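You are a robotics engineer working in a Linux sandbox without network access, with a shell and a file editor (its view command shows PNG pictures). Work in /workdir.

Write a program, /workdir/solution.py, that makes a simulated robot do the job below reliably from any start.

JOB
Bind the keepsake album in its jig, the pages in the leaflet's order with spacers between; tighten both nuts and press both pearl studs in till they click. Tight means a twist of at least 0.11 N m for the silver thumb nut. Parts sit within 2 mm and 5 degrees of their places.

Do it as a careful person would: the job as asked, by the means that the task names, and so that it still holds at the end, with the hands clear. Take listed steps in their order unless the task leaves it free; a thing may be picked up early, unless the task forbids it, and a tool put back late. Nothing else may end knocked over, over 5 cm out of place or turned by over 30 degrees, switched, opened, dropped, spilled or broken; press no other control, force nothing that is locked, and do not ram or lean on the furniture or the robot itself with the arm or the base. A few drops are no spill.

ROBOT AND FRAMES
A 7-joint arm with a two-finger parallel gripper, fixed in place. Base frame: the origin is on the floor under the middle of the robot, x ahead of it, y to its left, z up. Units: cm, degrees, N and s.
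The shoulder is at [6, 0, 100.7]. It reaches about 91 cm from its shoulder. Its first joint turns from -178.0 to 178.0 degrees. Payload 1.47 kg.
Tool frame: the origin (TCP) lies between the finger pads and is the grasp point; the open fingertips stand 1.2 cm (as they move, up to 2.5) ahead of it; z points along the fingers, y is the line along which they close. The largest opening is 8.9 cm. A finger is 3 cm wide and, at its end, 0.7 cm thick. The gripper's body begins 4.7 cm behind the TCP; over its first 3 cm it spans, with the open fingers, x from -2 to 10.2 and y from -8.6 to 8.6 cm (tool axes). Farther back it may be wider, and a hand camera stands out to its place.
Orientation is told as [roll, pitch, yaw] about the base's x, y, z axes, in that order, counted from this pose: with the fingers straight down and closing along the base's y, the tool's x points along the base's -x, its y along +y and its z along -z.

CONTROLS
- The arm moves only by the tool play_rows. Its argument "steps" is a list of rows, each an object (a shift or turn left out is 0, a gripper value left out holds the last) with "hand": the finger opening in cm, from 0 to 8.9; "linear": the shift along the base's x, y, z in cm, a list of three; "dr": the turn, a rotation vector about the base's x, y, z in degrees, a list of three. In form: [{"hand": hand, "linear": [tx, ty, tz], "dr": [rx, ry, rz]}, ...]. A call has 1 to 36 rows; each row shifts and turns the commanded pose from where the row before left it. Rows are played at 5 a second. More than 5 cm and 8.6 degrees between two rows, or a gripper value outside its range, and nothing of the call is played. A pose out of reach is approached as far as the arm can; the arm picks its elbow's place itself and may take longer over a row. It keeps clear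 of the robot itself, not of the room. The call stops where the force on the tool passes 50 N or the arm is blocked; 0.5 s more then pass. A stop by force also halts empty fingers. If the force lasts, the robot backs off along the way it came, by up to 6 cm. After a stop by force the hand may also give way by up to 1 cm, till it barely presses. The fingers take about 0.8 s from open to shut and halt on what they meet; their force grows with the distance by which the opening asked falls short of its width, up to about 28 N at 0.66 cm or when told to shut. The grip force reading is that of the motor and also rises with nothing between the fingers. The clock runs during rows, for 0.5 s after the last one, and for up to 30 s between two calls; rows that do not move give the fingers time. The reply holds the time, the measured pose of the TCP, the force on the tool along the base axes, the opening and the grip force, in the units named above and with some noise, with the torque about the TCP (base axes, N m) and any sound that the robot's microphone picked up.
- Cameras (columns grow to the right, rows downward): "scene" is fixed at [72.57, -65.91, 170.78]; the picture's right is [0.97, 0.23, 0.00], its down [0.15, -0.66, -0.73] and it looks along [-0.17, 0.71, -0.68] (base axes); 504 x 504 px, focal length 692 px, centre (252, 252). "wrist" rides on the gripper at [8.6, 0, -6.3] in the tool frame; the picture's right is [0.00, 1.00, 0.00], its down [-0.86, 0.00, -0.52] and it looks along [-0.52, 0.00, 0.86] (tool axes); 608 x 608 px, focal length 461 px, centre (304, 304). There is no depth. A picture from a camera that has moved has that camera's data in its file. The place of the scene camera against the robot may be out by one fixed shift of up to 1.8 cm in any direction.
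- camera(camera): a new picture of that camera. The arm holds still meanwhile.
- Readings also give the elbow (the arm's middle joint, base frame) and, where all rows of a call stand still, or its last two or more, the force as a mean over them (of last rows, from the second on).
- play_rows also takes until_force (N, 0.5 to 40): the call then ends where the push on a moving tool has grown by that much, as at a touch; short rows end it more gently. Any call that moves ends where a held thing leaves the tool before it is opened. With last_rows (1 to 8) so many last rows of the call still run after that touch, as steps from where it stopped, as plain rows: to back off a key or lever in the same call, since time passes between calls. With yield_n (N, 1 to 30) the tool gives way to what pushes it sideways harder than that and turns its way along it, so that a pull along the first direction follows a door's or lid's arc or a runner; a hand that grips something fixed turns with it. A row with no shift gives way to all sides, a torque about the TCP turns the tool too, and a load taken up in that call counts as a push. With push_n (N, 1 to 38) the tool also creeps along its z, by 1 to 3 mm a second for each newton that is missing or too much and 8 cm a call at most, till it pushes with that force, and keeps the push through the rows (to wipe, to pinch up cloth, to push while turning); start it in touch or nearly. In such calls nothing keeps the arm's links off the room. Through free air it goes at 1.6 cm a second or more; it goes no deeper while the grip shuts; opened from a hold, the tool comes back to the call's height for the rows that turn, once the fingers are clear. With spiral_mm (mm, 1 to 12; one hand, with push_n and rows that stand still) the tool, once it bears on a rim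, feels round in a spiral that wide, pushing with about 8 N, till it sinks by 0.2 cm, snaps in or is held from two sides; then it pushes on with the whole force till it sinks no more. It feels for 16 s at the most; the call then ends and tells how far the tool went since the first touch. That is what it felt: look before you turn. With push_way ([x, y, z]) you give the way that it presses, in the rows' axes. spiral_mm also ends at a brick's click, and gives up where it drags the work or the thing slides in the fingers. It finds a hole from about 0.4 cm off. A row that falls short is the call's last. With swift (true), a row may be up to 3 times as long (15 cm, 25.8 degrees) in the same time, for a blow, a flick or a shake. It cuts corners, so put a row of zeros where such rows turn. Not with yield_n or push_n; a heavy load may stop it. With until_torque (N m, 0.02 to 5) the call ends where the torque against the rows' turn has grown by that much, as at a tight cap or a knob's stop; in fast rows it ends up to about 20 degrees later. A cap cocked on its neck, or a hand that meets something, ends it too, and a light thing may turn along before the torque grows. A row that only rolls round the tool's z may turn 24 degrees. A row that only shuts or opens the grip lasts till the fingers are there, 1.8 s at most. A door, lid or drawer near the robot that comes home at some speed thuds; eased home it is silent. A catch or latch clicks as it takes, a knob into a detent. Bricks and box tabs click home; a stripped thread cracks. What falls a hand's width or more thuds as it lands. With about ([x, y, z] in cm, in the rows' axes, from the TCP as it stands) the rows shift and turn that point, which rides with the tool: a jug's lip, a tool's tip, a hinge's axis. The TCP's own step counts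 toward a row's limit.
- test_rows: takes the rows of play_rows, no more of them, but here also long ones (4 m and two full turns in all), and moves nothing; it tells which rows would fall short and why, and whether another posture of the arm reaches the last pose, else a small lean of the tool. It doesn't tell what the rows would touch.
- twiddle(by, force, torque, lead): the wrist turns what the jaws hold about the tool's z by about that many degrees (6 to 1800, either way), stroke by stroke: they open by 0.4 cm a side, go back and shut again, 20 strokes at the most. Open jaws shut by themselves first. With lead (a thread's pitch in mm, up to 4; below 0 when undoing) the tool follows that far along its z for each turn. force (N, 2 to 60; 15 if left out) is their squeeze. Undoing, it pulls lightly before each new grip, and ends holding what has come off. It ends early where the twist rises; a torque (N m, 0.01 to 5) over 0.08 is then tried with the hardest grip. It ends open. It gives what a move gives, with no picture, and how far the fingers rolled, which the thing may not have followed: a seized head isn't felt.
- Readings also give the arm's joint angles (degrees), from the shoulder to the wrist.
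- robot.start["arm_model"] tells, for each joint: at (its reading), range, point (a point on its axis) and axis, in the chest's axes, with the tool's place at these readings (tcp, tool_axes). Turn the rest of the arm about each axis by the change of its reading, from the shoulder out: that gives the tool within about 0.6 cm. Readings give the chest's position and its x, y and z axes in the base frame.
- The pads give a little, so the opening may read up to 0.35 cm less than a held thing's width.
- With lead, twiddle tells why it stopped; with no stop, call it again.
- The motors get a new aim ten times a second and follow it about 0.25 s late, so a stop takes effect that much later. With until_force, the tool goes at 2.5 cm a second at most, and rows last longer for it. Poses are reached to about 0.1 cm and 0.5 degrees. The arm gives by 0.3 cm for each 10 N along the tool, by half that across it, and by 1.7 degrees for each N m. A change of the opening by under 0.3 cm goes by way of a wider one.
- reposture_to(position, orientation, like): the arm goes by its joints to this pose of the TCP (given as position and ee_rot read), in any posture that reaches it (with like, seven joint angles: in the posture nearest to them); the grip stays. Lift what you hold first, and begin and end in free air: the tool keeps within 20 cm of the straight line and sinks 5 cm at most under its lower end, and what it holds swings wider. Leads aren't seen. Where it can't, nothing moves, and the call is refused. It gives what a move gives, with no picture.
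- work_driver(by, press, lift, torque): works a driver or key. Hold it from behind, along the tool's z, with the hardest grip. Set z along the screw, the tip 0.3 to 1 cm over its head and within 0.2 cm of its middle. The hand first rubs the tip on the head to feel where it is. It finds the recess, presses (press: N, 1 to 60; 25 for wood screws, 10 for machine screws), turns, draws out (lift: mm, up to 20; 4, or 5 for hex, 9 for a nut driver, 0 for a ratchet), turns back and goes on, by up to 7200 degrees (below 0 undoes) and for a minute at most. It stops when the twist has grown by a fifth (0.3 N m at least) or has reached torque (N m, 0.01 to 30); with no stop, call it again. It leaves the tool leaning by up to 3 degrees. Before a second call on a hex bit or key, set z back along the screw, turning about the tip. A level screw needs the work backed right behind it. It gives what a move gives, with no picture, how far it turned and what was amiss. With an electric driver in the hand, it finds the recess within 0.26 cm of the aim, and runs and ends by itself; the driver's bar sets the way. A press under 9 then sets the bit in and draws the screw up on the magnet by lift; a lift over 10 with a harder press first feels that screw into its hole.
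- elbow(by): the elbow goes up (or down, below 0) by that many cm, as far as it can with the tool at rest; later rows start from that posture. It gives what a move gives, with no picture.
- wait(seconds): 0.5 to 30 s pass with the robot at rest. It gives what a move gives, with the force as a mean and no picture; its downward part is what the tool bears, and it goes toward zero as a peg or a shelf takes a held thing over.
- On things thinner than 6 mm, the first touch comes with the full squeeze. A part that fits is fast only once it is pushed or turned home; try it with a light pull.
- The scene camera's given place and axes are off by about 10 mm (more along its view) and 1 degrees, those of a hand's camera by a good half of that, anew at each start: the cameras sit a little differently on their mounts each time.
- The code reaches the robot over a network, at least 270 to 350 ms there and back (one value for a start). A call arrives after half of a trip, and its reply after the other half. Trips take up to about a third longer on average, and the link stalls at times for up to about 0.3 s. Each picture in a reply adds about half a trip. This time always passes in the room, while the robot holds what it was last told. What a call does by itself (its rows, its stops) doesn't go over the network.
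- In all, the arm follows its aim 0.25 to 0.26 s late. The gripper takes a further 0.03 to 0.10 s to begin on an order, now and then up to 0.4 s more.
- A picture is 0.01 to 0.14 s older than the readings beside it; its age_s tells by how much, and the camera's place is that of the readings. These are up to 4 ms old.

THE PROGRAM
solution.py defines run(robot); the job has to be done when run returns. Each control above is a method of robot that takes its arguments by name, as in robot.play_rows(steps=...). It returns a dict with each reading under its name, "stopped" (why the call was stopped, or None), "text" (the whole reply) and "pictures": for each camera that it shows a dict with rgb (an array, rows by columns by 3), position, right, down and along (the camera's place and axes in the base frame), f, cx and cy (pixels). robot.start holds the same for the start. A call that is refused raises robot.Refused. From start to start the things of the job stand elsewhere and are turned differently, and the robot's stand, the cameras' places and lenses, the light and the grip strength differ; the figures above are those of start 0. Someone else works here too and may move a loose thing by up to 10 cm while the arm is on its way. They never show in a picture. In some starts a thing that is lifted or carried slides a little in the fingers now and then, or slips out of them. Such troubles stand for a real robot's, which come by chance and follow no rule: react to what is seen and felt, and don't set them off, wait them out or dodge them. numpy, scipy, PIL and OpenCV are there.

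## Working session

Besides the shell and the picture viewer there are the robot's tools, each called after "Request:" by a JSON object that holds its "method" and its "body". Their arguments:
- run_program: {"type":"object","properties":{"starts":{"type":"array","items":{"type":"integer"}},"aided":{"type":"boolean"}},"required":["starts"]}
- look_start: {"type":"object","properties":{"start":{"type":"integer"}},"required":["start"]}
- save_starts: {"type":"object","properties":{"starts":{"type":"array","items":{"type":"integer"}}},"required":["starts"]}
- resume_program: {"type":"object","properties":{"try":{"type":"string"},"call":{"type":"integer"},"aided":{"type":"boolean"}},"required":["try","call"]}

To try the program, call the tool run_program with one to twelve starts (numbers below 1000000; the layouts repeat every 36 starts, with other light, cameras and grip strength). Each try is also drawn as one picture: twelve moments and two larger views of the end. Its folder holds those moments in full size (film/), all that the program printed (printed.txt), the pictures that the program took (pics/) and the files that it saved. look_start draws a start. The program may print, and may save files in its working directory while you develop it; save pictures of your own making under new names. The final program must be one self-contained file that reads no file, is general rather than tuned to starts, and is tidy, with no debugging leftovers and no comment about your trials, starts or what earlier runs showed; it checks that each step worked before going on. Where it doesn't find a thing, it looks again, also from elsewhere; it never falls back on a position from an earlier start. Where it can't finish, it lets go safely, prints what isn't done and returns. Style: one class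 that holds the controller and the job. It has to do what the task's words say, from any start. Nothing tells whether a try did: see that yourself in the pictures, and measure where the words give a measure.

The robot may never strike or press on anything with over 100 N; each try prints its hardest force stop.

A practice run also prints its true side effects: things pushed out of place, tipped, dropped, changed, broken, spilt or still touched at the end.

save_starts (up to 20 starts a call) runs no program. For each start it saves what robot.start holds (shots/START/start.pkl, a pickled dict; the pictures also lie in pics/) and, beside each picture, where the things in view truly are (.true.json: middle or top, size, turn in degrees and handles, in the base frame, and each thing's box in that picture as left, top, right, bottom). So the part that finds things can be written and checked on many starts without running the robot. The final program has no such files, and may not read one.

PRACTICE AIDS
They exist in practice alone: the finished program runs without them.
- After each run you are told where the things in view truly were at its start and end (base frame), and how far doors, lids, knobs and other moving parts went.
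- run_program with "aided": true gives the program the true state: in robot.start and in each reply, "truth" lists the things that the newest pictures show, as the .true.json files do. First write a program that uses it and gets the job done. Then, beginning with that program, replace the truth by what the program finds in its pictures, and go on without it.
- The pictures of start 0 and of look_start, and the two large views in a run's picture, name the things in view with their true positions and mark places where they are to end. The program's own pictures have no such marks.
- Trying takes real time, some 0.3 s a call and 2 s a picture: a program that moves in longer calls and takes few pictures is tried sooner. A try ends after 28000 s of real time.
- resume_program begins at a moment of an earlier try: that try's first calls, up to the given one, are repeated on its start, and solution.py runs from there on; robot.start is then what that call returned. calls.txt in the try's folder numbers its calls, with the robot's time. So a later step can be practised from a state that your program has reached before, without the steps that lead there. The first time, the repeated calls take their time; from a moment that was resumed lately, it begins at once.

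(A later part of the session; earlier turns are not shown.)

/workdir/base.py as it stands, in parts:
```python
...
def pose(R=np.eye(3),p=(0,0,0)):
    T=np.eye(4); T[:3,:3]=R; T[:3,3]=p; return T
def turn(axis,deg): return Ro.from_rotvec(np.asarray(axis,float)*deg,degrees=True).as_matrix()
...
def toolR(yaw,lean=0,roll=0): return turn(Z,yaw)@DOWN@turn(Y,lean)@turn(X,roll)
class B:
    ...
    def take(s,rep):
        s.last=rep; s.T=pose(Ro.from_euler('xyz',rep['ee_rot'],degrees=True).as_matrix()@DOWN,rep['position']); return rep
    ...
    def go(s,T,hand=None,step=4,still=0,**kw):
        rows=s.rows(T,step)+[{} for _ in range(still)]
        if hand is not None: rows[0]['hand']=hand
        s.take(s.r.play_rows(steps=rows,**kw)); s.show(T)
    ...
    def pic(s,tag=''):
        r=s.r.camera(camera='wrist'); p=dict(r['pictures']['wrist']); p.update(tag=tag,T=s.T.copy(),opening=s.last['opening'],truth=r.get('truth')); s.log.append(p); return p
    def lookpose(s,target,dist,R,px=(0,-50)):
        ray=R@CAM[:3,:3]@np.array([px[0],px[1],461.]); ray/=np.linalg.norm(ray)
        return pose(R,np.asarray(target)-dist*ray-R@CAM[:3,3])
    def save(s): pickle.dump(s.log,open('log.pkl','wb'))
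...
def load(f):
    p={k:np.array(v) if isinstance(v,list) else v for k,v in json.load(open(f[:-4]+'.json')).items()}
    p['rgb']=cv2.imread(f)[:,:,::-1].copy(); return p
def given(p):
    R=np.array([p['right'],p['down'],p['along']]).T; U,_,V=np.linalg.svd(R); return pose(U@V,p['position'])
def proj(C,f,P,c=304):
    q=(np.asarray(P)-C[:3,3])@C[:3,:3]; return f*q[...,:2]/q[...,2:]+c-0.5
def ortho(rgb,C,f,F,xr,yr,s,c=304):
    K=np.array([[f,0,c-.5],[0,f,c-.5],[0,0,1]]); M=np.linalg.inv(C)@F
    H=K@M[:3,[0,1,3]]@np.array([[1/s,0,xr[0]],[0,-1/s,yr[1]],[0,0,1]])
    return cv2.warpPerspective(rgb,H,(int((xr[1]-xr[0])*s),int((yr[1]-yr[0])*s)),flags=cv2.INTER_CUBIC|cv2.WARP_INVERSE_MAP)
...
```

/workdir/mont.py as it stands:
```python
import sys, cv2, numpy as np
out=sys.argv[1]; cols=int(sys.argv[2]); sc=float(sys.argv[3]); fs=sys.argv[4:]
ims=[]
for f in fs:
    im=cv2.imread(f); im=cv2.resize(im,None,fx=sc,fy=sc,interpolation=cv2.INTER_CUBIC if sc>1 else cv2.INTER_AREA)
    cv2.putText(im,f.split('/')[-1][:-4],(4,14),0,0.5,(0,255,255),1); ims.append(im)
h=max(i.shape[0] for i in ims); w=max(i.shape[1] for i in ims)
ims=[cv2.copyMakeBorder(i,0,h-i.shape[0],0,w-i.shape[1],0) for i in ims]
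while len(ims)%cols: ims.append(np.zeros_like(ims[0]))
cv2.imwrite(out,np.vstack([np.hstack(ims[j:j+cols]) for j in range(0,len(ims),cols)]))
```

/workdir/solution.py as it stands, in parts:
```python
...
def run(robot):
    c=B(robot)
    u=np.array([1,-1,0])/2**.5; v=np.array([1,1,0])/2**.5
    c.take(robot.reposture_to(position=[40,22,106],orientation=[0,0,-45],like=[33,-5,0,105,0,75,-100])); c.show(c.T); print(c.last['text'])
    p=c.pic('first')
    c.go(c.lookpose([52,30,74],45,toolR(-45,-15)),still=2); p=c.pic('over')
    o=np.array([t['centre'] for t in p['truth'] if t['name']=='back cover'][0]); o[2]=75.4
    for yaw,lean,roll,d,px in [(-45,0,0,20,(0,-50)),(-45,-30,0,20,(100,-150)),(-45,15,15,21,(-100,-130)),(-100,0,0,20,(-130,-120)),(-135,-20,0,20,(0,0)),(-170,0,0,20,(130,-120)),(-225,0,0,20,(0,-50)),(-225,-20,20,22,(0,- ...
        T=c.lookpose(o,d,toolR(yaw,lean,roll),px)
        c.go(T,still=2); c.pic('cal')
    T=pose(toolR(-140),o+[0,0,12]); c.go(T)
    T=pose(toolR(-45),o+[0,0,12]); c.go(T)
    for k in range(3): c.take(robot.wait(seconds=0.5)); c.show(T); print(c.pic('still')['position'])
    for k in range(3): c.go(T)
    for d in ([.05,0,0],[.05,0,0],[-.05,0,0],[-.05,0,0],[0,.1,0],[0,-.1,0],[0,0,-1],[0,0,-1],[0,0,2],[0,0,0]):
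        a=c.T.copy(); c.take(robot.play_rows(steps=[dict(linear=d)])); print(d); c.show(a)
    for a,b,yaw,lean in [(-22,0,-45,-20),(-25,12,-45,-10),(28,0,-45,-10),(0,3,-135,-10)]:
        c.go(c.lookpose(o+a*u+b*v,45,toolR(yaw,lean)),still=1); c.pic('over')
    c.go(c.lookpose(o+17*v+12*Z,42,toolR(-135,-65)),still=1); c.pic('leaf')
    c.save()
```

```bash
cd /workdir; cat > j1.py <<'E'
from base import *
import time
def chroma(rgb,blur=0.8):
    im=np.log(cv2.GaussianBlur(rgb.astype(np.float32),(0,0),blur)+4)
    return np.dstack([im[...,0]-im[...,1],im[...,2]-im[...,1],im[...,1]])
def jigtemp(s):
    n=int(7.2*s); y,x=np.mgrid[n:-n-1:-1,-n:n+1]/s
    t=((abs(x)<5.5)&(abs(y)<2.6)).astype(np.float32)
    for c in(-3.6,0,3.6): t[np.hypot(x-c,y+.7)<1.05]=0
    return cv2.GaussianBlur(t,(0,0),0.7),((abs(x)<6.3)&(abs(y)<3.4)).astype(np.float32)
def findjig(p,C,z=75.):
    ch=chroma(p['rgb'],0.5); red=np.clip((ch[...,0]+np.minimum(ch[...,1]+.1,0)*1.2-.3)/.4,0,1)
    s=3; xr=(10,100); yr=(-40,70)
    o=ortho(red,C,p['f'],pose(p=[0,0,z]),xr,yr,s,p['cx'])
    t,m=jigtemp(s); n=len(t)//2; best=[]
    w=m*(t-(t*m).sum()/m.sum()); 
    for a in range(0,360,8):
        M=cv2.getRotationMatrix2D((n,n),a,1); W=cv2.warpAffine(w,M,t.shape); K=cv2.warpAffine(m,M,t.shape)
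        num=cv2.filter2D(o,-1,W); s1=cv2.filter2D(o,-1,K); s2=cv2.filter2D(o*o,-1,K)
        sc=num/np.sqrt((s2-s1**2/K.sum()+0.02*K.sum())*(W*W).sum())
        i,j=np.unravel_index(sc.argmax(),sc.shape); best.append((sc[i,j],xr[0]+j/s,yr[1]-i/s,a))
    best.sort(reverse=True); b=best[0]
    other=[c[0] for c in best if np.hypot(c[1]-b[1],c[2]-b[2])>4]; flip=[c[0] for c in best if np.hypot(c[1]-b[1],c[2]-b[2])<4 and abs((c[3]-b[3])%360-180)<20]
    return b,max(other+[0]),max(flip+[0])
if __name__=='__main__':
  for s in range(38):
    d=pickle.load(open(f'shots/{s}/start.pkl','rb')); t=time.time()
    print(s,*[(lambda r:(np.array(r[0]),round(float(r[1]),2),round(float(r[2]),2)))(findjig(p,given(p))) for p in d['pictures'].values()],round(time.time()-t,1))
E
python3 j1.py
```

```text
0 (array([  0.82,  55.  ,  34.67, 312.  ]), 0.53, 0.53) (array([  0.77,  54.67,  35.67, 312.  ]), 0.45, 0.55) 1.9
1 (array([  0.83,  55.67,  30.  , 312.  ]), 0.48, 0.53) (array([  0.84,  55.  ,  29.33, 312.  ]), 0.48, 0.57) 1.9
2 (array([  0.72,  54.67,  20.  , 312.  ]), 0.48, 0.49) (array([  0.83,  56.33,  21.33, 312.  ]), 0.46, 0.53) 2.7
3 (array([  0.86,  51.33,  35.  , 312.  ]), 0.49, 0.56) (array([  0.86,  52.  ,  32.  , 312.  ]), 0.56, 0.58) 2.4
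4 (array([  0.8 ,  50.33,  36.  , 312.  ]), 0.53, 0.5) (array([  0.81,  52.  ,  38.67, 312.  ]), 0.45, 0.57) 2.7
5 (array([  0.85,  52.33,  25.33, 312.  ]), 0.5, 0.58) (array([ 0.55, 76.  , 22.  , 16.  ]), 0.41, 0.43) 2.2
6 (array([  0.83,  55.33,  39.67, 312.  ]), 0.51, 0.54) (array([  0.85,  56.67,  35.33, 312.  ]), 0.54, 0.57) 2.3
7 (array([  0.83,  45.67,  29.33, 312.  ]), 0.54, 0.52) (array([  0.89,  48.67,  28.67, 312.  ]), 0.44, 0.54) 1.9
8 (array([  0.87,  44.33,  33.33, 312.  ]), 0.53, 0.56) (array([  0.86,  44.67,  32.  , 312.  ]), 0.43, 0.58) 2.4
9 (array([  0.8 ,  51.  ,  31.33, 312.  ]), 0.48, 0.52) (array([  0.81,  53.33,  31.  , 312.  ]), 0.48, 0.53) 2.5
10 (array([  0.82,  55.67,  24.67, 312.  ]), 0.56, 0.52) (array([  0.85,  59.33,  24.67, 312.  ]), 0.44, 0.56) 2.5
11 (array([  0.82,  51.33,  25.33, 312.  ]), 0.49, 0.52) (array([  0.81,  52.  ,  24.67, 312.  ]), 0.51, 0.5) 2.0
12 (array([  0.87,  48.67,  20.  , 312.  ]), 0.51, 0.55) (array([  0.82,  50.33,  21.33, 312.  ]), 0.44, 0.53) 2.0
13 (array([  0.78,  48.  ,  37.  , 312.  ]), 0.51, 0.49) (array([  0.83,  53.  ,  32.33, 312.  ]), 0.52, 0.52) 2.0
14 (array([  0.78,  52.33,  25.33, 312.  ]), 0.53, 0.5) (array([  0.86,  51.33,  25.  , 312.  ]), 0.51, 0.57) 1.9
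15 (array([  0.81,  56.67,  18.33, 320.  ]), 0.47, 0.57) (array([  0.83,  56.  ,  14.67, 312.  ]), 0.44, 0.56) 2.1
16 (array([  0.77,  54.  ,  33.33, 312.  ]), 0.56, 0.48) (array([  0.85,  56.67,  35.33, 312.  ]), 0.43, 0.56) 1.8
17 (array([  0.82,  58.  ,  14.67, 312.  ]), 0.52, 0.54) (array([  0.87,  56.33,  15.  , 312.  ]), 0.49, 0.56) 1.7
18 (array([  0.83,  51.  ,  35.33, 312.  ]), 0.53, 0.55) (array([  0.85,  56.33,  35.67, 312.  ]), 0.54, 0.59) 1.7
19 (array([  0.76,  53.  ,  24.  , 312.  ]), 0.49, 0.49) (array([  0.87,  56.33,  22.  , 312.  ]), 0.49, 0.57) 1.7
20 (array([  0.83,  57.  ,  28.33, 312.  ]), 0.48, 0.53) (array([  0.86,  58.67,  25.33, 312.  ]), 0.48, 0.58) 1.7
21 (array([  0.73,  55.33,  36.  , 312.  ]), 0.42, 0.49) (array([  0.41,  84.  ,  12.  , 216.  ]), 0.4, 0.0) 1.7
22 (array([  0.86,  51.33,  32.33, 312.  ]), 0.51, 0.53) (array([  0.5 ,  79.33,   7.  , 120.  ]), 0.45, 0.4) 1.7
23 (array([  0.77,  59.67,  29.67, 320.  ]), 0.52, 0.56) (array([  0.82,  59.  ,  31.33, 312.  ]), 0.43, 0.51) 1.7
24 (array([  0.79,  57.  ,  32.33, 320.  ]), 0.54, 0.53) (array([  0.81,  55.33,  36.67, 312.  ]), 0.49, 0.54) 1.6
25 (array([  0.83,  55.33,  22.67, 312.  ]), 0.47, 0.56) (array([  0.84,  56.67,  22.  , 312.  ]), 0.45, 0.59) 1.7
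26 (array([  0.77,  54.  ,  12.  , 312.  ]), 0.49, 0.5) (array([  0.87,  55.67,  13.67, 312.  ]), 0.47, 0.54) 1.7
27 (array([  0.82,  50.  ,  26.67, 312.  ]), 0.55, 0.54) (array([  0.65,  49.67,  28.67, 320.  ]), 0.51, 0.46) 1.7
28 (array([  0.79,  57.67,  18.  , 312.  ]), 0.56, 0.54) (array([  0.87,  56.  ,  21.67, 312.  ]), 0.48, 0.57) 1.8
29 (array([  0.86,  44.67,  25.33, 312.  ]), 0.48, 0.53) (array([  0.81,  45.33,  26.  , 312.  ]), 0.55, 0.54) 1.8
30 (array([  0.84,  57.33,  20.  , 312.  ]), 0.48, 0.57) (array([  0.85,  55.33,  21.67, 312.  ]), 0.51, 0.58) 1.8
31 (array([  0.88,  63.67,  29.  , 312.  ]), 0.5, 0.55) (array([  0.74,  61.67,  28.  , 312.  ]), 0.53, 0.54) 1.8
32 (array([  0.82,  48.67,  20.33, 312.  ]), 0.54, 0.54) (array([  0.84,  48.  ,  22.  , 312.  ]), 0.49, 0.54) 1.8
33 (array([  0.84,  51.33,  33.33, 312.  ]), 0.48, 0.58) (array([ 0.53, 77.  , 29.  , 16.  ]), 0.51, 0.41) 2.1
34 (array([  0.7 ,  48.33,  28.  , 312.  ]), 0.53, 0.55) (array([ 0.54, 73.33, 25.  , 24.  ]), 0.41, 0.48) 1.7
35 (array([  0.81,  59.  ,  26.  , 312.  ]), 0.47, 0.52) (array([  0.84,  61.  ,  25.  , 312.  ]), 0.48, 0.56) 1.8
36 (array([  0.81,  57.33,  36.67, 312.  ]), 0.5, 0.51) (array([  0.86,  56.67,  35.67, 312.  ]), 0.5, 0.59) 1.9
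37 (array([  0.86,  56.33,  27.67, 312.  ]), 0.47, 0.55) (array([  0.52,  57.33,  27.33, 312.  ]), 0.49, 0.43) 1.7
```

```bash
cd /workdir; python3 - <<'E'
s=open('solution.py').read()
s=s.replace("from base import *","from j1 import *")
s=s.replace("""    c.go(c.lookpose([52,30,74],45,toolR(-45,-15)),still=2); p=c.pic('over')
    o=np.array([t['centre'] for t in p['truth'] if t['name']=='back cover'][0]); o[2]=75.4
""","""    p=robot.start['pictures']['scene']; b=findjig(p,given(p))[0]
    c.go(c.lookpose([b[1],b[2],74],40,toolR(-45,-15)),still=2); p=c.pic('over')
    b=findjig(p,given(p))[0]; o=np.array([b[1],b[2],75.4])
""").replace("; print(c.last['text'])","")
open('solution.py','w').write(s)
E
cat > last.sh <<'E'
#!/bin/bash
ls -dt /workdir/runs/*/ | sort | tail -${1:-1}
E
chmod +x last.sh
```

```text
(no output)
```

Request:
{"method": "run_program", "body": {"starts": [2], "aided": true}}

```text
start 2: the program ran to its end; ended at 71 s after 51 calls; force stops 0; side effects: none; picture: runs/006_start2/film.png
truly, at the start (base frame, cm): spacer strip middle [34.5, 22.8, 75.8], turned -44.0 degrees; pink page middle [74.5, -4.2, 75.9], turned -47.0 degrees; spacer strip middle [37.2, 25.7, 75.8], turned -44.0 degrees; yellow page middle [71.2, 11.4, 75.9], turned -47.0 degrees; spacer strip middle [40.0, 28.6, 75.8], turned -44.0 degrees; green page middle [66.5, -10.1, 75.9], turned 170.0 degrees; spacer strip middle [42.8, 31.5, 75.8], turned -44.0 degrees; blue page middle [65.2, 5.8, 75.9], turned -47.0 degrees; spacer strip middle [45.5, 34.4, 75.8], turned -44.0 degrees; purple page middle [58.9, -1.8, 75.5], turned 28.0 degrees; spacer strip middle [48.3, 37.3, 75.8], turned -44.0 degrees; front cover middle [89.7, -2.2, 74.6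], turned 108.0 degrees; silver thumb nut middle [35.6, 46.5, 74.5], turned -20.0 degrees; pearl stud middle [60.2, 28.5, 74.8], turned -163.0 degrees; silver thumb nut middle [42.7, 50.3, 74.5], turned -178.0 degrees; pearl stud middle [24.6, 32.3, 74.8], turned -30.0 degrees
truly, at the end (base frame, cm): spacer strip middle [34.5, 22.8, 75.8], turned -44.0 degrees; pink page middle [74.5, -4.2, 75.9], turned -47.0 degrees; spacer strip middle [37.2, 25.7, 75.8], turned -44.0 degrees; yellow page middle [71.2, 11.4, 75.9], turned -47.0 degrees; spacer strip middle [40.0, 28.6, 75.8], turned -44.0 degrees; green page middle [66.5, -10.1, 75.9], turned 170.0 degrees; spacer strip middle [42.8, 31.5, 75.8], turned -44.0 degrees; blue page middle [65.2, 5.8, 75.9], turned -47.0 degrees; spacer strip middle [45.5, 34.4, 75.8], turned -44.0 degrees; purple page middle [58.9, -1.8, 75.5], turned 28.0 degrees; spacer strip middle [48.3, 37.3, 75.8], turned -44.0 degrees; front cover middle [89.7, -2.2, 74.6], turned 108.0 degrees; silver thumb nut middle [35.6, 46.5, 74.5], turned -20.0 degrees; pearl stud middle [60.2, 28.5, 74.8], turned -163.0 degrees; silver thumb nut middle [42.7, 50.3, 74.5], turned -178.0 degrees; pearl stud middle [24.6, 32.3, 74.8], turned -30.0 degrees
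7.    3.   53. -114.] 46.0
go [56.33 21.33 87.4 ] err [ 0.01 -0.06  0.06] [ 0.14 -0.   -0.  ] None F [-0.4, 0.7, 0.3] o 8.86 0.0 q [  30.   20.   -8.  107.    4.   53. -115.] 47.1
[0.05, 0, 0]
go [56.34 21.27 87.46] err [ 0.01  0.01 -0.02] [0. 0. 0.] None F [-0.5, 0.7, 0.2] o 8.86 0.1 q [  30.   20.   -8.  107.    4.   53. -115.] 48.1
[0.05, 0, 0]
go [56.35 21.28 87.44] err [0.12 0.03 0.02] [0. 0. 0.] None F [0.0, 0.2, 0.2] o 8.86 0.1 q [  30.   20.   -8.  106.    4.   53. -115.] 49.1
[-0.05, 0, 0]
go [56.47 21.31 87.46] err [-0.14 -0.03 -0.03] [0. 0. 0.] None F [0.9, 0.1, -0.7] o 8.86 0.1 q [  30.   20.   -8.  107.    4.   53. -115.] 50.1
[-0.05, 0, 0]
go [56.33 21.28 87.43] err [0.02 0.   0.02] [0. 0. 0.] None F [-0.1, -0.1, -0.4] o 8.86 0.1 q [  30.   20.   -8.  107.    4.   53. -115.] 51.1
[0, 0.1, 0]
go [56.35 21.28 87.45] err [0.01 0.13 0.  ] [0. 0. 0.] None F [0.3, 0.6, -0.3] o 8.86 0.1 q [  30.   20.   -8.  107.    4.   53. -114.] 52.1
[0, -0.1, 0]
go [56.36 21.41 87.45] err [ 0.   -0.13 -0.03] [0. 0. 0.] None F [0.1, 0.2, 0.0] o 8.86 0.1 q [  30.   20.   -8.  107.    4.   53. -115.] 53.0
[0, 0, -1]
go [56.36 21.28 87.42] err [-0.01  0.03 -0.92] [0. 0. 0.] None F [-1.0, 0.7, 0.0] o 8.86 0.0 q [  30.   21.   -8.  107.    4.   52. -115.] 54.0
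[0, 0, -1]
go [56.35 21.31 86.5 ] err [-0.01 -0.05 -0.93] [0. 0. 0.] None F [0.1, 0.0, -0.8] o 8.86 0.0 q [  30.   22.   -8.  108.    4.   50. -115.] 55.0
[0, 0, 2]
go [56.34 21.26 85.57] err [-0.14 -0.06  1.8 ] [-0.07  0.21  0.  ] None F [0.4, 0.2, 0.0] o 8.86 0.1 q [  30.   20.   -8.  107.    3.   53. -114.] 56.0
[0, 0, 0]
go [56.2  21.2  87.37] err [-0.02  0.03  0.07] [0. 0. 0.] None F [0.5, 0.4, 0.7] o 8.86 0.0 q [  30.   20.   -8.  107.    3.   53. -114.] 57.0
go [ 25.57  52.09 104.23] err [-0.02 -0.07 -0.04] [-0.07 -0.21  0.13] None F [-0.4, -0.3, 0.0] o 8.86 0.1 q [ 71.  25.   8.  71. -20.  95. -56.] 60.4
go [ 35.71  58.93 107.53] err [-3.04 -2.21 -1.1 ] [-2.19 -2.05 -0.12] None F [-0.5, 0.6, 0.3] o 8.86 0.1 q [ 68.  50.   6.  26. -17. 109. -67.] 62.5
go [ 64.7   12.97 107.53] err [ 0.03 -0.03  0.22] [-0.   -0.28  0.04] None F [-1.1, 0.2, 0.0] o 8.86 0.0 q [  17.   21.   -1.   73.   -9.   81. -118.] 66.9
go [ 69.89  34.89 107.53] err [ -3.52 -13.96   0.01] [ 0.14 -0.26 57.63] None F [-0.2, 0.5, -1.0] o 8.86 0.0 q [ 24.  52.  -4.  21.  -7. 108. -83.] 69.2
go [91.4  56.4  92.58] err [-25.04 -35.44  14.86] [ 55.16 -16.06  53.08] None F [1.1, -0.1, -0.4] o 8.86 0.1 q [ 24.  52.  -4.  21.  -7. 108. -83.] 70.6
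```

```bash
cd /workdir; d=$(./last.sh); cat $d/printed.txt; python3 mont.py v/a.png 5 0.62 $(ls $d/pics/*wrist.png | sed -n '2,11p;15,19p')
```

```text
go [ 39.95  22.07 105.99] err [0. 0. 0.] [0. 0. 0.] None F [0.0, -0.5, -0.6] o 8.86 0.0 q [  37.  -14.   -3.  117.   -1.   78. -101.] 2.2
go [ 43.57  31.1  100.77] err [ 0.05 -0.05  0.  ] [-0.   -0.14 -0.27] None F [-0.6, -0.4, -0.8] o 8.86 0.1 q [ 41.   2.   6. 109. -16.  70. -83.] 6.7
go [56.48 21.19 87.18] err [ 0.08 -0.03  0.13] [-0.    0.28  0.2 ] None F [0.2, -1.2, 0.3] o 8.86 0.1 q [  24.   21.   -1.  106.    1.   54. -113.] 11.0
go [51.55 20.41 88.52] err [-0.03  0.11  0.03] [ 0.06 -0.06  0.05] None F [-0.4, -0.6, -0.3] o 8.86 0.0 q [ 40.   9.  -6. 124. -40.  48. -73.] 13.5
go [66.08 22.38 86.07] err [-0.83 -0.19 -0.02] [-0.86 -2.39  0.24] None F [0.2, 0.1, -0.1] o 8.86 0.0 q [  18.   64.    2.   34.    3.  100. -118.] 16.7
go [60.97 17.32 87.54] err [0.08 0.06 0.07] [ 0.25  0.26 -0.3 ] None F [-0.3, -0.9, 0.6] o 8.86 0.1 q [ 28.  26. -12.  98.   6.  57. -66.] 19.9
go [60.07 25.07 84.94] err [-0.16 -0.04 -0.04] [-0.34 -0.19 -0.06] None F [0.2, 0.1, -0.2] o 8.86 0.2 q [ 37.  50. -16.  63.   5.  88. -22.] 23.3
go [52.32 25.97 87.54] err [ 0.01 -0.05  0.01] [0.18 0.13 0.2 ] None F [0.3, -1.1, -0.1] o 8.86 0.0 q [ 51.  19. -24. 110.  10.  53.  12.] 26.2
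go [56.19 21.48 87.18] err [0.08 0.12 0.18] [ 0.21  0.21 -0.  ] None F [-0.4, 0.2, 0.6] o 8.86 0.0 q [ 52.  24. -32. 106.  15.  55.  58.] 29.2
go [53.69 16.68 89.96] err [ 0.03 -0.08 -0.15] [-0.35 -0.08  0.07] None F [0.5, -0.3, 0.0] o 8.86 0.0 q [ 38.  10. -29. 122.  42.  52.  30.] 31.6
go [56.33 21.33 87.4 ] err [0.03 0.04 0.02] [ 0.1   0.35 -0.2 ] None F [0.5, -0.1, 0.9] o 8.86 0.0 q [ 43.  22. -22. 106.  10.  54. -24.] 35.4
go [56.33 21.33 87.4 ] err [-0.    0.11  0.05] [ 0.21 -0.07  0.2 ] None F [0.5, 0.2, -0.6] o 8.86 0.1 q [  30.   20.   -8.  107.    4.   53. -115.] 38.8
go [56.33 21.33 87.4 ] err [0.02 0.08 0.04] [ 0.21 -0.07 -0.  ] None F [-0.7, -0.3, 0.0] o 8.86 0.1 q [  30.   20.   -8.  107.    4.   53. -114.] 40.1
[50.3  27.43 93.8 ]
go [56.33 21.33 87.4 ] err [0.02 0.08 0.04] [ 0.21 -0.07 -0.  ] None F [-0.3, -0.5, 0.1] o 8.86 0.0 q [  30.   20.   -8.  107.    4.   53. -114.] 41.8
[50.29 27.43 93.8 ]
go [56.33 21.33 87.4 ] err [0.02 0.08 0.04] [ 0.21 -0.07 -0.  ] None F [1.0, 0.1, -0.1] o 8.86 0.1 q [  30.   20.   -8.  107.    4.   53. -114.] 43.5
[50.3  27.43 93.8 ]
go [56.33 21.33 87.4 ] err [-0.01 -0.03  0.  ] [ 0.21 -0.07 -0.  ] None F [0.2, 0.0, 0.2] o 8.86 0.1 q [  30.   20.   -8.  107.    4.   53. -115.] 45.0
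go [56.33 21.33 87.4 ] err [ 0.03 -0.04 -0.06] [-0.28  0.   -0.  ] None F [-0.2, -0.3, -0.1] o 8.86 0.1 q [  30.   20.   -8.  107.    3.   53. -114.] 46.0
go [56.33 21.33 87.4 ] err [ 0.01 -0.06  0.06] [ 0.14 -0.   -0.  ] None F [-0.4, 0.7, 0.3] o 8.86 0.0 q [  30.   20.   -8.  107.    4.   53. -115.] 47.1
[0.05, 0, 0]
go [56.34 21.27 87.46] err [ 0.01  0.01 -0.02] [0. 0. 0.] None F [-0.5, 0.7, 0.2] o 8.86 0.1 q [  30.   20.   -8.  107.    4.   53. -115.] 48.1
[0.05, 0, 0]
go [56.35 21.28 87.44] err [0.12 0.03 0.02] [0. 0. 0.] None F [0.0, 0.2, 0.2] o 8.86 0.1 q [  30.   20.   -8.  106.    4.   53. -115.] 49.1
[-0.05, 0, 0]
go [56.47 21.31 87.46] err [-0.14 -0.03 -0.03] [0. 0. 0.] None F [0.9, 0.1, -0.7] o 8.86 0.1 q [  30.   20.   -8.  107.    4.   53. -115.] 50.1
[-0.05, 0, 0]
go [56.33 21.28 87.43] err [0.02 0.   0.02] [0. 0. 0.] None F [-0.1, -0.1, -0.4] o 8.86 0.1 q [  30.   20.   -8.  107.    4.   53. -115.] 51.1
[0, 0.1, 0]
go [56.35 21.28 87.45] err [0.01 0.13 0.  ] [0. 0. 0.] None F [0.3, 0.6, -0.3] o 8.86 0.1 q [  30.   20.   -8.  107.    4.   53. -114.] 52.1
[0, -0.1, 0]
go [56.36 21.41 87.45] err [ 0.   -0.13 -0.03] [0. 0. 0.] None F [0.1, 0.2, 0.0] o 8.86 0.1 q [  30.   20.   -8.  107.    4.   53. -115.] 53.0
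[0, 0, -1]
go [56.36 21.28 87.42] err [-0.01  0.03 -0.92] [0. 0. 0.] None F [-1.0, 0.7, 0.0] o 8.86 0.0 q [  30.   21.   -8.  107.    4.   52. -115.] 54.0
[0, 0, -1]
go [56.35 21.31 86.5 ] err [-0.01 -0.05 -0.93] [0. 0. 0.] None F [0.1, 0.0, -0.8] o 8.86 0.0 q [  30.   22.   -8.  108.    4.   50. -115.] 55.0
[0, 0, 2]
go [56.34 21.26 85.57] err [-0.14 -0.06  1.8 ] [-0.07  0.21  0.  ] None F [0.4, 0.2, 0.0] o 8.86 0.1 q [  30.   20.   -8.  107.    3.   53. -114.] 56.0
[0, 0, 0]
go [56.2  21.2  87.37] err [-0.02  0.03  0.07] [0. 0. 0.] None F [0.5, 0.4, 0.7] o 8.86 0.0 q [  30.   20.   -8.  107.    3.   53. -114.] 57.0
go [ 25.57  52.09 104.23] err [-0.02 -0.07 -0.04] [-0.07 -0.21  0.13] None F [-0.4, -0.3, 0.0] o 8.86 0.1 q [ 71.  25.   8.  71. -20.  95. -56.] 60.4
go [ 35.71  58.93 107.53] err [-3.04 -2.21 -1.1 ] [-2.19 -2.05 -0.12] None F [-0.5, 0.6, 0.3] o 8.86 0.1 q [ 68.  50.   6.  26. -17. 109. -67.] 62.5
go [ 64.7   12.97 107.53] err [ 0.03 -0.03  0.22] [-0.   -0.28  0.04] None F [-1.1, 0.2, 0.0] o 8.86 0.0 q [  17.   21.   -1.   73.   -9.   81. -118.] 66.9
go [ 69.89  34.89 107.53] err [ -3.52 -13.96   0.01] [ 0.14 -0.26 57.63] None F [-0.2, 0.5, -1.0] o 8.86 0.0 q [ 24.  52.  -4.  21.  -7. 108. -83.] 69.2
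go [91.4  56.4  92.58] err [-25.04 -35.44  14.86] [ 55.16 -16.06  53.08] None F [1.1, -0.1, -0.4] o 8.86 0.1 q [ 24.  52.  -4.  21.  -7. 108. -83.] 70.6
```

View /workdir/v/a.png

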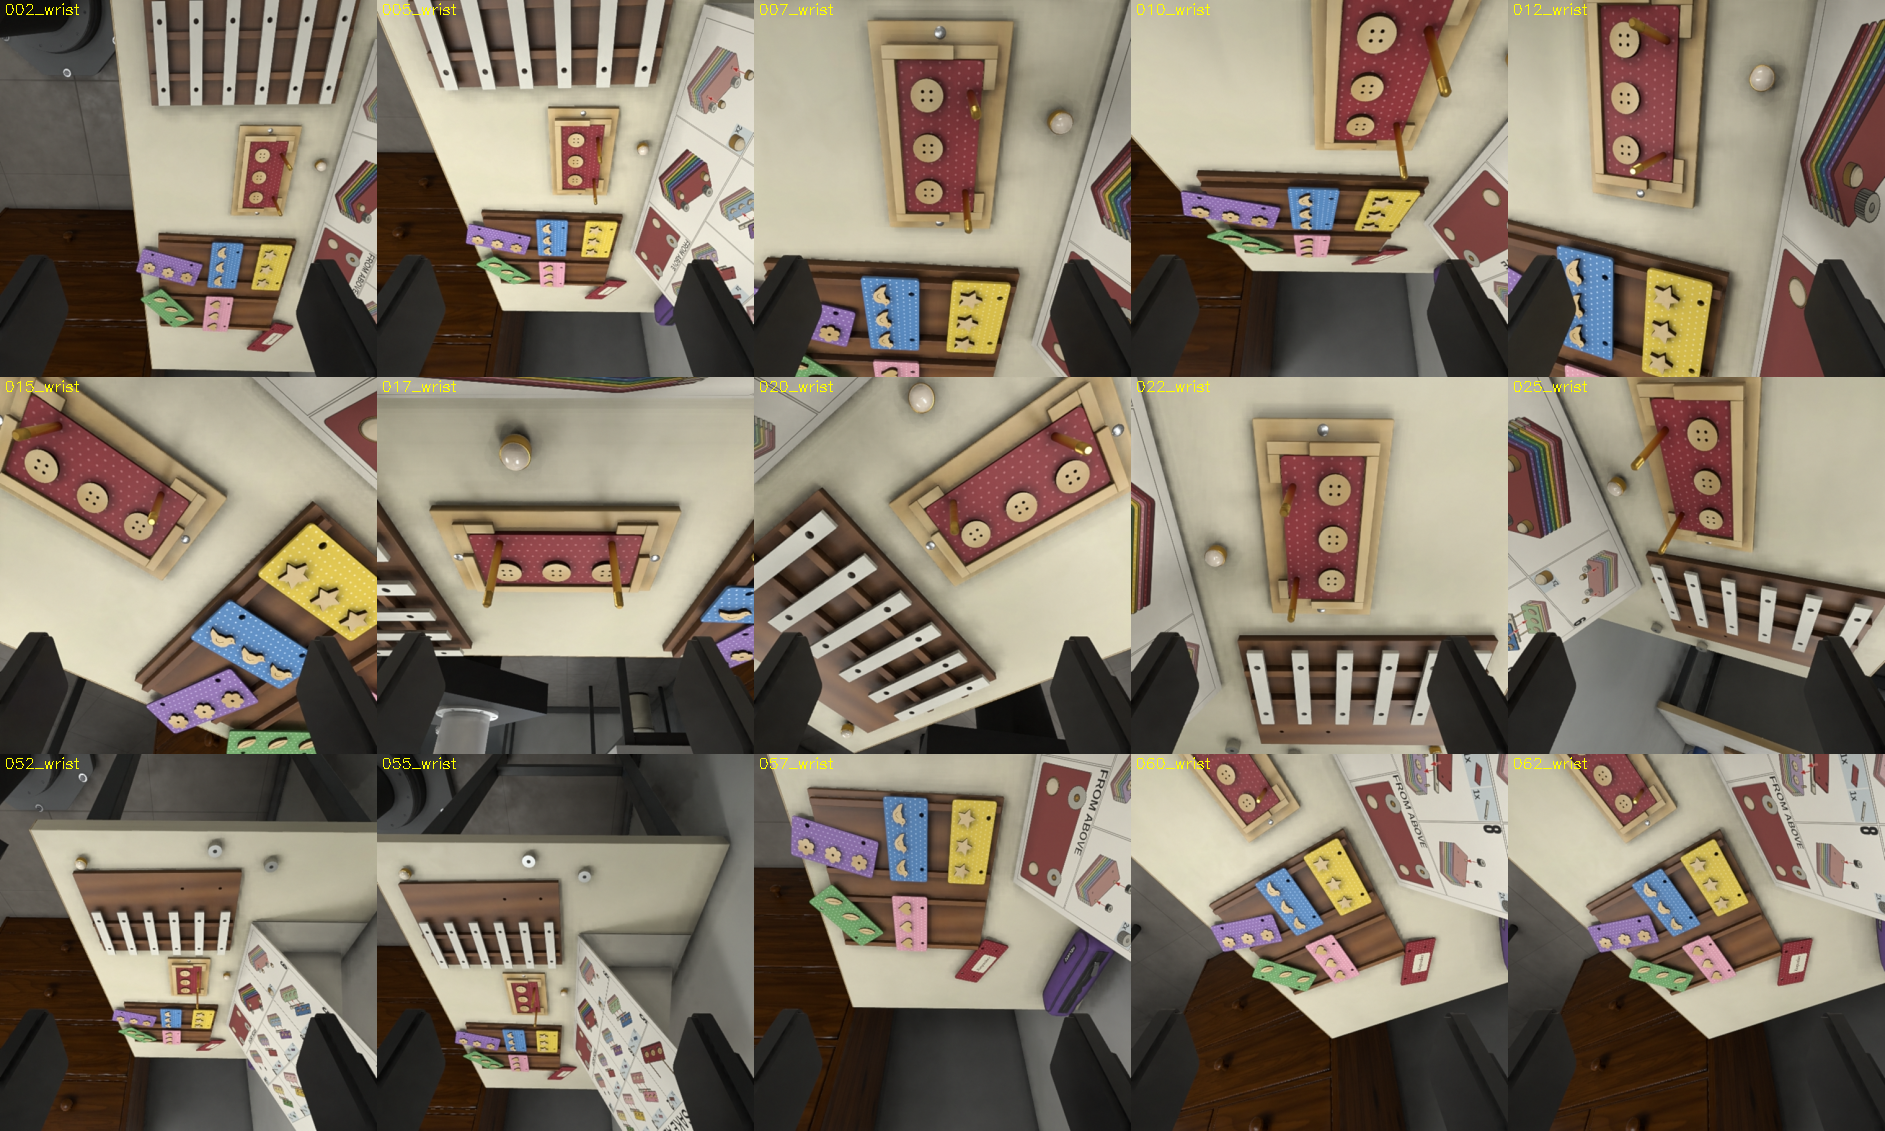

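```bash
cd /workdir; cat > cal.py <<'E'
from j1 import *
from scipy.optimize import least_squares
import sys
def v2T(v): return pose(Ro.from_rotvec(v[:3]).as_matrix(),v[3:6])
def ap(T,P): return np.asarray(P)@T[:3,:3].T+T[:3,3]
def eyes(p,C,J):
    s=24; xr=(-8,8); yr=(-4,3)
    g=p['rgb'][...,:2].astype(np.float32).mean(2)
    o=cv2.GaussianBlur(ortho(g,C,p['f'],J,xr,yr,s),(0,0),1.0)
    cl=cv2.morphologyEx(o,cv2.MORPH_CLOSE,cv2.getStructuringElement(cv2.MORPH_ELLIPSE,(9,9)))
    d=(cl-o); k=round(.27*s)
    q=np.min([np.roll(d,(a*k,b*k),(0,1)) for a in(-1,1) for b in(-1,1)],0)
    gs=cv2.GaussianBlur(g,(0,0),0.7)
    out=[]
    for n,cx in enumerate((-3.6,0,3.6)):
        j0,i0=round((cx-xr[0])*s),round((yr[1]+.7)*s); w=int(1.7*s)
        sub=q[i0-w:i0+w,j0-w:j0+w]; i,j=np.unravel_index(sub.argmax(),sub.shape)
        if sub.max()<10: continue
        for a in(-1,1):
            for b in(-1,1):
                ii,jj=i0-w+i-b*k,j0-w+j+a*k
                for it in range(3):
                    yy,xx=np.mgrid[-6:7,-6:7]; I,Jx=int(round(ii)),int(round(jj)); W=d[I-6:I+7,Jx-6:Jx+7]
                    W=np.clip(W-.3*W.max(),0,None)*(np.hypot(yy+I-ii,xx+Jx-jj)<5)
                    ii,jj=I+(W*yy).sum()/W.sum(),Jx+(W*xx).sum()/W.sum()
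                P=ap(J,[xr[0]+jj/s,yr[1]-ii/s,0]); out.append((n-1,a,b,*proj(C,p['f'],P)))
    return np.array(out)
def solve(views,obs,J0,free,verbose=True):
    def unpack(x): return v2T(x[:6]),J0@v2T(x[6:12]),x[12:]*free
    def res(x):
        M,J,e=unpack(x); r=[]
        for p,o in zip(views,obs):
            P=np.c_[o[:,0]*(3.6+e[0])+o[:,1]*(.27+e[1]),-.7+o[:,2]*(.27+e[1]),0*o[:,0]]
            q=(proj(given(p)@M,p['f']*(1+e[2]),ap(J,P))-303.5); q=q*(1+e[3]*(q**2).sum(1,keepdims=True)/461**2)+303.5+e[4:6]
            r.append((q-o[:,3:]).ravel())
        return np.concatenate(r+[x[12:]*1e-3])
    x=least_squares(res,np.zeros(18),loss='soft_l1',f_scale=.5).x; r=res(x)[:-6].reshape(-1,2)
    M,J,e=unpack(x); k=0; per=[]
    for o in obs: per.append(np.median(r[k:k+len(o)],0)); k+=len(o)
    if verbose:
        np.set_printoptions(precision=3); print('med',np.median(abs(r)).round(3),'rot',np.degrees(x[:3]),'t',x[3:6],'J',J[:3,3],'tilt',np.degrees(J[:2,2]),'yaw',np.degrees(np.arctan2(J[1,0],J[0,0])).round(2),'e',e); print('   ',np.array(per).round(1).tolist())
    return M,J
def calib(log,free=np.zeros(6)):
    p=[p for p in log if p['tag']=='over'][0]; b=findjig(p,given(p))[0]; J0=pose(turn(Z,b[3]),[b[1],b[2],75.4])
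    views=[p for p in log if p['tag']=='cal']; obs=[eyes(p,given(p),J0) for p in views]
    k=[i for i,o in enumerate(obs) if len(o)]; views=[views[i] for i in k]; obs=[obs[i] for i in k]
    M,J=solve(views,obs,J0,free*0,False); obs=[eyes(p,given(p)@M,J) for p in views]; print([len(o) for o in obs])
    return views,obs,J
if __name__=='__main__':
    log=pickle.load(open(sys.argv[1]+'/log.pkl','rb')); views,obs,J=calib(log)
    for f in ([0,0,0,0,0,0],[1,1,0,0,0,0],[1,1,1,0,0,0],[1,1,1,1,0,0],[1,1,1,1,1,1]): solve(views,obs,J,np.array(f))
    for p in log[:14]: print(p['T'][:3,3]-(given(p)@np.linalg.inv(CAM))[:3,3],Ro.from_matrix(p['T'][:3,:3]@(given(p)@np.linalg.inv(CAM))[:3,:3].T).as_rotvec(degrees=True))
E
python3 cal.py runs/006_start2
```

```text
[12, 12, 12, 12, 12, 12, 12, 12]
med 0.414 rot [-1.468 -0.878 -0.507] t [ 0.405 -0.54  -0.014] J [55.831 21.516 75.492] tilt [-0.549 -0.239] yaw -45.32 e [0. 0. 0. 0. 0. 0.]
    [[0.1, -0.5], [-0.7, 0.4], [0.4, 0.1], [0.9, 0.7], [0.6, -0.6], [-1.2, 0.5], [-0.1, 0.1], [0.0, 0.0]]
med 0.123 rot [-0.146 -0.472 -0.643] t [ 0.28  -0.129  0.245] J [55.85  21.503 75.441] tilt [-0.091  0.126] yaw -44.95 e [-0.096 -0.01   0.     0.     0.     0.   ]
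    [[-0.2, -0.0], [-0.1, -0.2], [0.0, 0.0], [0.2, -0.2], [0.6, 0.1], [0.0, 0.0], [-0.3, 0.1], [0.0, 0.2]]
med 0.12 rot [-0.122 -0.447 -0.632] t [ 0.271 -0.123  0.171] J [55.85  21.504 75.439] tilt [-0.132  0.12 ] yaw -44.95 e [-0.095 -0.01   0.004  0.     0.     0.   ]
    [[-0.2, -0.0], [-0.1, -0.2], [0.0, 0.0], [0.1, -0.2], [0.5, 0.1], [0.0, -0.0], [-0.3, 0.1], [0.1, 0.1]]
med 0.118 rot [-0.235 -0.472 -0.64 ] t [ 0.28  -0.16   0.295] J [55.85  21.505 75.442] tilt [-0.071  0.147] yaw -44.95 e [-0.093 -0.01  -0.001 -0.007  0.     0.   ]
    [[-0.2, -0.1], [-0.0, -0.2], [-0.0, 0.1], [0.1, -0.2], [0.5, 0.1], [0.0, 0.0], [-0.3, 0.0], [0.0, 0.1]]
med 0.117 rot [-0.412 -0.464 -0.634] t [ 0.239 -0.124  0.127] J [55.848 21.505 75.439] tilt [-0.136  0.152] yaw -44.9 e [-0.094 -0.01   0.006 -0.006 -0.945  2.323]
    [[-0.2, -0.1], [-0.0, -0.2], [-0.0, -0.0], [0.1, -0.1], [0.5, 0.2], [-0.0, 0.1], [-0.3, 0.1], [0.0, 0.1]]
[-0.037  0.065 -0.014] [0.022 0.014 0.04 ]
[-0.087  0.125 -0.032] [-0.004  0.1   -0.016]
[-0.07   0.091 -0.033] [0.047 0.071 0.07 ]
[-0.099  0.123 -0.023] [-0.036  0.054  0.044]
[-0.041  0.076 -0.028] [0.035 0.1   0.085]
[-0.019  0.088 -0.014] [ 0.045  0.093 -0.017]
[ 0.009  0.09  -0.003] [-0.011  0.012  0.044]
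[-0.018  0.083  0.019] [ 0.09   0.048 -0.02 ]
[-0.009  0.054  0.023] [ 0.009  0.072 -0.056]
[-0.069  0.045 -0.026] [0.057 0.03  0.013]
[-0.071  0.071 -0.005] [ 0.052  0.036 -0.   ]
[-0.061  0.071 -0.004] [ 0.05   0.035 -0.   ]
[-0.071  0.071 -0.005] [ 0.052  0.036 -0.   ]
[-0.116  0.1   -0.022] [ 0.007 -0.02   0.054]
```

```bash
cd /workdir; sed -i 's/o\[:,0\]\*(3.6+e\[0\])+o\[:,1\]\*(.27+e\[1\]),-.7+o\[:,2\]\*(.27+e\[1\])/o[:,0]*(3.5+e[0])+o[:,1]*(.26+e[1]),-.7+o[:,2]*(.26+e[1])/; s/enumerate((-3.6,0,3.6))/enumerate((-3.5,0,3.5))/' cal.py; python3 - <<'E'
import cal
from cal import *
log=pickle.load(open('runs/006_start2/log.pkl','rb')); views,obs,J=calib(log)
solve(views,obs,J,np.zeros(6))
cal.given=lambda p:p['T']@CAM
solve(views,obs,J,np.zeros(6))
solve(views,obs,J,np.array([1,1,1,0,0,0]))
E
cat > solution.py <<'E'
import sys; sys.path.insert(0,'/workdir')
from j1 import *
def run(robot):
    c=B(robot); c.show=lambda T:None
    u=np.array([1,-1,0])/2**.5; v=np.array([1,1,0])/2**.5
    c.take(robot.reposture_to(position=[40,22,106],orientation=[0,0,-45],like=[33,-5,0,105,0,75,-100]))
    p=robot.start['pictures']['scene']; b=findjig(p,given(p))[0]
    c.go(c.lookpose([b[1],b[2],74],40,toolR(-45,10)),still=2); p=c.pic('over')
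    b=findjig(p,given(p))[0]; o=np.array([b[1],b[2],75.4])
    for yaw,lean,roll,d,px in [(-45,0,0,20,(0,-50)),(-45,28,0,20,(-100,60)),(-45,-15,-10,21,(-100,-160)),(-100,15,0,20,(130,-120)),(-135,25,0,20,(0,-120)),(-170,10,0,20,(-130,-120)),(-225,0,0,20,(0,-50)),(-225,25,-10,21,(0,50))]:
        T=c.lookpose(o,d,toolR(yaw,lean,roll),px)
        c.go(T,still=2); c.pic('cal')
    c.go(c.lookpose(o+16*v+12*Z,42,toolR(-135,70),(0,-20)),still=1); c.pic('leaf')
    for a,b,yaw,lean in [(28,-3,-135,35),(0,-3,-135,25),(-24,-6,-135,25),(-27,14,-135,40)]:
        c.go(c.lookpose(o+a*u+b*v,45,toolR(yaw,lean),(0,-20)),still=1); c.pic('over')
    c.go(pose(toolR(-45),o+[0,0,15]))
    for h in (8.9,7,5.2,3.5,1.6,0):
        c.go(pose(toolR(-45),o+[0,0,15]),hand=h,still=4); c.pic('hand')
    c.save()
E
```

```text
[12, 12, 12, 12, 12, 12, 12, 12]
med 0.124 rot [-0.1   -0.46  -0.648] t [ 0.277 -0.114  0.254] J [55.85  21.503 75.44 ] tilt [-0.078  0.138] yaw -44.94 e [0. 0. 0. 0. 0. 0.]
    [[-0.2, 0.0], [-0.1, -0.2], [0.0, 0.0], [0.1, -0.3], [0.5, 0.2], [0.1, -0.0], [-0.3, 0.1], [0.0, 0.2]]
med 0.156 rot [ 0.184 -0.535 -0.527] t [ 0.29  -0.016  0.303] J [55.786 21.582 75.387] tilt [-0.026  0.107] yaw -45.05 e [0. 0. 0. 0. 0. 0.]
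    [[-0.1, 0.3], [-0.2, -0.0], [0.5, -0.3], [-0.1, 0.0], [-0.2, 0.1], [0.3, -0.2], [0.1, 0.1], [-0.2, -0.2]]
med 0.133 rot [ 0.072 -0.591 -0.531] t [ 0.309 -0.05   0.36 ] J [55.785 21.582 75.39 ] tilt [0.05  0.136] yaw -45.09 e [ 0.006  0.    -0.004  0.     0.     0.   ]
    [[-0.1, 0.2], [-0.3, 0.0], [0.5, -0.3], [0.0, 0.1], [-0.2, 0.0], [0.2, -0.1], [0.1, 0.1], [-0.2, -0.1]]
```

Request:
{"method": "run_program", "body": {"starts": [8,34], "aided": true}}

```text
start 8: the program ran to its end; ended at 64 s after 42 calls; force stops 0; side effects: none; picture: runs/007_start8/film.png
truly, at the start (base frame, cm): spacer strip middle [23.7, 34.0, 75.8], turned -45.0 degrees; pink page middle [67.2, 4.1, 75.9], turned -47.0 degrees; spacer strip middle [26.5, 36.8, 75.8], turned -45.0 degrees; yellow page middle [64.0, 19.6, 75.9], turned -47.0 degrees; spacer strip middle [29.3, 39.7, 75.8], turned -45.0 degrees; green page middle [61.2, -1.5, 75.9], turned -47.0 degrees; spacer strip middle [32.2, 42.5, 75.8], turned -45.0 degrees; blue page middle [58.0, 14.0, 75.9], turned -47.0 degrees; spacer strip middle [35.0, 45.3, 75.8], turned -45.0 degrees; purple page middle [51.9, 8.4, 75.9], turned -47.0 degrees; spacer strip middle [37.8, 48.2, 75.8], turned -45.0 degrees; front cover middle [82.9, 8.5, 75.1], turned -161.0 degrees; silver thumb nut middle [41.6, 17.9, 74.5], turned -82.0 degrees; pearl stud middle [16.7, 36.4, 74.8], turned 37.0 degrees; silver thumb nut middle [30.7, 53.0, 75.3], turned 88.0 degrees; back cover middle [45.2, 32.3, 77.2], turned -45.0 degrees
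truly, at the end (base frame, cm): spacer strip middle [23.7, 34.0, 75.8], turned -45.0 degrees; pink page middle [67.2, 4.1, 75.9], turned -47.0 degrees; spacer strip middle [26.5, 36.8, 75.8], turned -45.0 degrees; yellow page middle [64.0, 19.6, 75.9], turned -47.0 degrees; spacer strip middle [29.3, 39.7, 75.8], turned -45.0 degrees; green page middle [61.2, -1.5, 75.9], turned -47.0 degrees; spacer strip middle [32.2, 42.5, 75.8], turned -45.0 degrees; blue page middle [58.0, 14.0, 75.9], turned -47.0 degrees; spacer strip middle [35.0, 45.3, 75.8], turned -45.0 degrees; purple page middle [51.9, 8.4, 75.9], turned -47.0 degrees; spacer strip middle [37.8, 48.2, 75.8], turned -45.0 degrees; front cover middle [82.9, 8.5, 75.1], turned -161.0 degrees; silver thumb nut middle [41.6, 17.9, 74.5], turned -82.0 degrees; pearl stud middle [16.7, 36.4, 74.8], turned 37.0 degrees; silver thumb nut middle [30.7, 53.0, 75.3], turned 88.0 degrees; pearl stud middle [15.7, 46.6, 74.8], turned -93.0 degrees

start 34: the program ran to its end; ended at 67 s after 42 calls; force stops 0; side effects: none; picture: runs/007_start34/film.png
truly, at the start (base frame, cm): spacer strip middle [27.2, 30.5, 75.8], turned -45.0 degrees; pink page middle [74.6, -1.3, 75.9], turned -33.0 degrees; spacer strip middle [30.0, 33.3, 75.8], turned -45.0 degrees; yellow page middle [67.9, 16.7, 75.9], turned -45.0 degrees; spacer strip middle [32.9, 36.1, 75.8], turned -45.0 degrees; green page middle [65.8, -4.5, 75.9], turned -45.0 degrees; spacer strip middle [35.7, 39.0, 75.8], turned -45.0 degrees; blue page middle [58.9, 15.2, 75.8], turned 141.0 degrees; spacer strip middle [38.5, 41.8, 75.8], turned -45.0 degrees; purple page middle [56.2, 5.2, 75.9], turned -45.0 degrees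; spacer strip middle [41.4, 44.6, 75.8], turned -45.0 degrees; front cover middle [79.3, 8.9, 75.8], turned -45.0 degrees; silver thumb nut middle [52.6, 33.9, 74.5], turned -107.0 degrees; pearl stud middle [42.2, 55.7, 74.8], turned 35.0 degrees; page rest middle [66.8, 6.1, 74.8], turned -45.0 degrees; back cover middle [48.8, 28.7, 77.2], turned -45.0 degrees
truly, at the end (base frame, cm): spacer strip middle [27.2, 30.5, 75.8], turned -45.0 degrees; pink page middle [74.6, -1.3, 75.9], turned -33.0 degrees; spacer strip middle [30.0, 33.3, 75.8], turned -45.0 degrees; yellow page middle [67.9, 16.7, 75.9], turned -45.0 degrees; spacer strip middle [32.9, 36.1, 75.8], turned -45.0 degrees; green page middle [65.8, -4.5, 75.9], turned -45.0 degrees; spacer strip middle [35.7, 39.0, 75.8], turned -45.0 degrees; blue page middle [58.9, 15.2, 75.8], turned 141.0 degrees; spacer strip middle [38.5, 41.8, 75.8], turned -45.0 degrees; purple page middle [56.2, 5.2, 75.9], turned -45.0 degrees; spacer strip middle [41.4, 44.6, 75.8], turned -45.0 degrees; front cover middle [79.3, 8.9, 75.8], turned -45.0 degrees; silver thumb nut middle [33.3, 21.5, 74.5], turned -74.0 degrees; pearl stud middle [21.7, 44.8, 74.8], turned -30.0 degrees; silver thumb nut middle [52.6, 33.9, 74.5], turned -107.0 degrees; pearl stud middle [42.2, 55.7, 74.8], turned 35.0 degrees
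```

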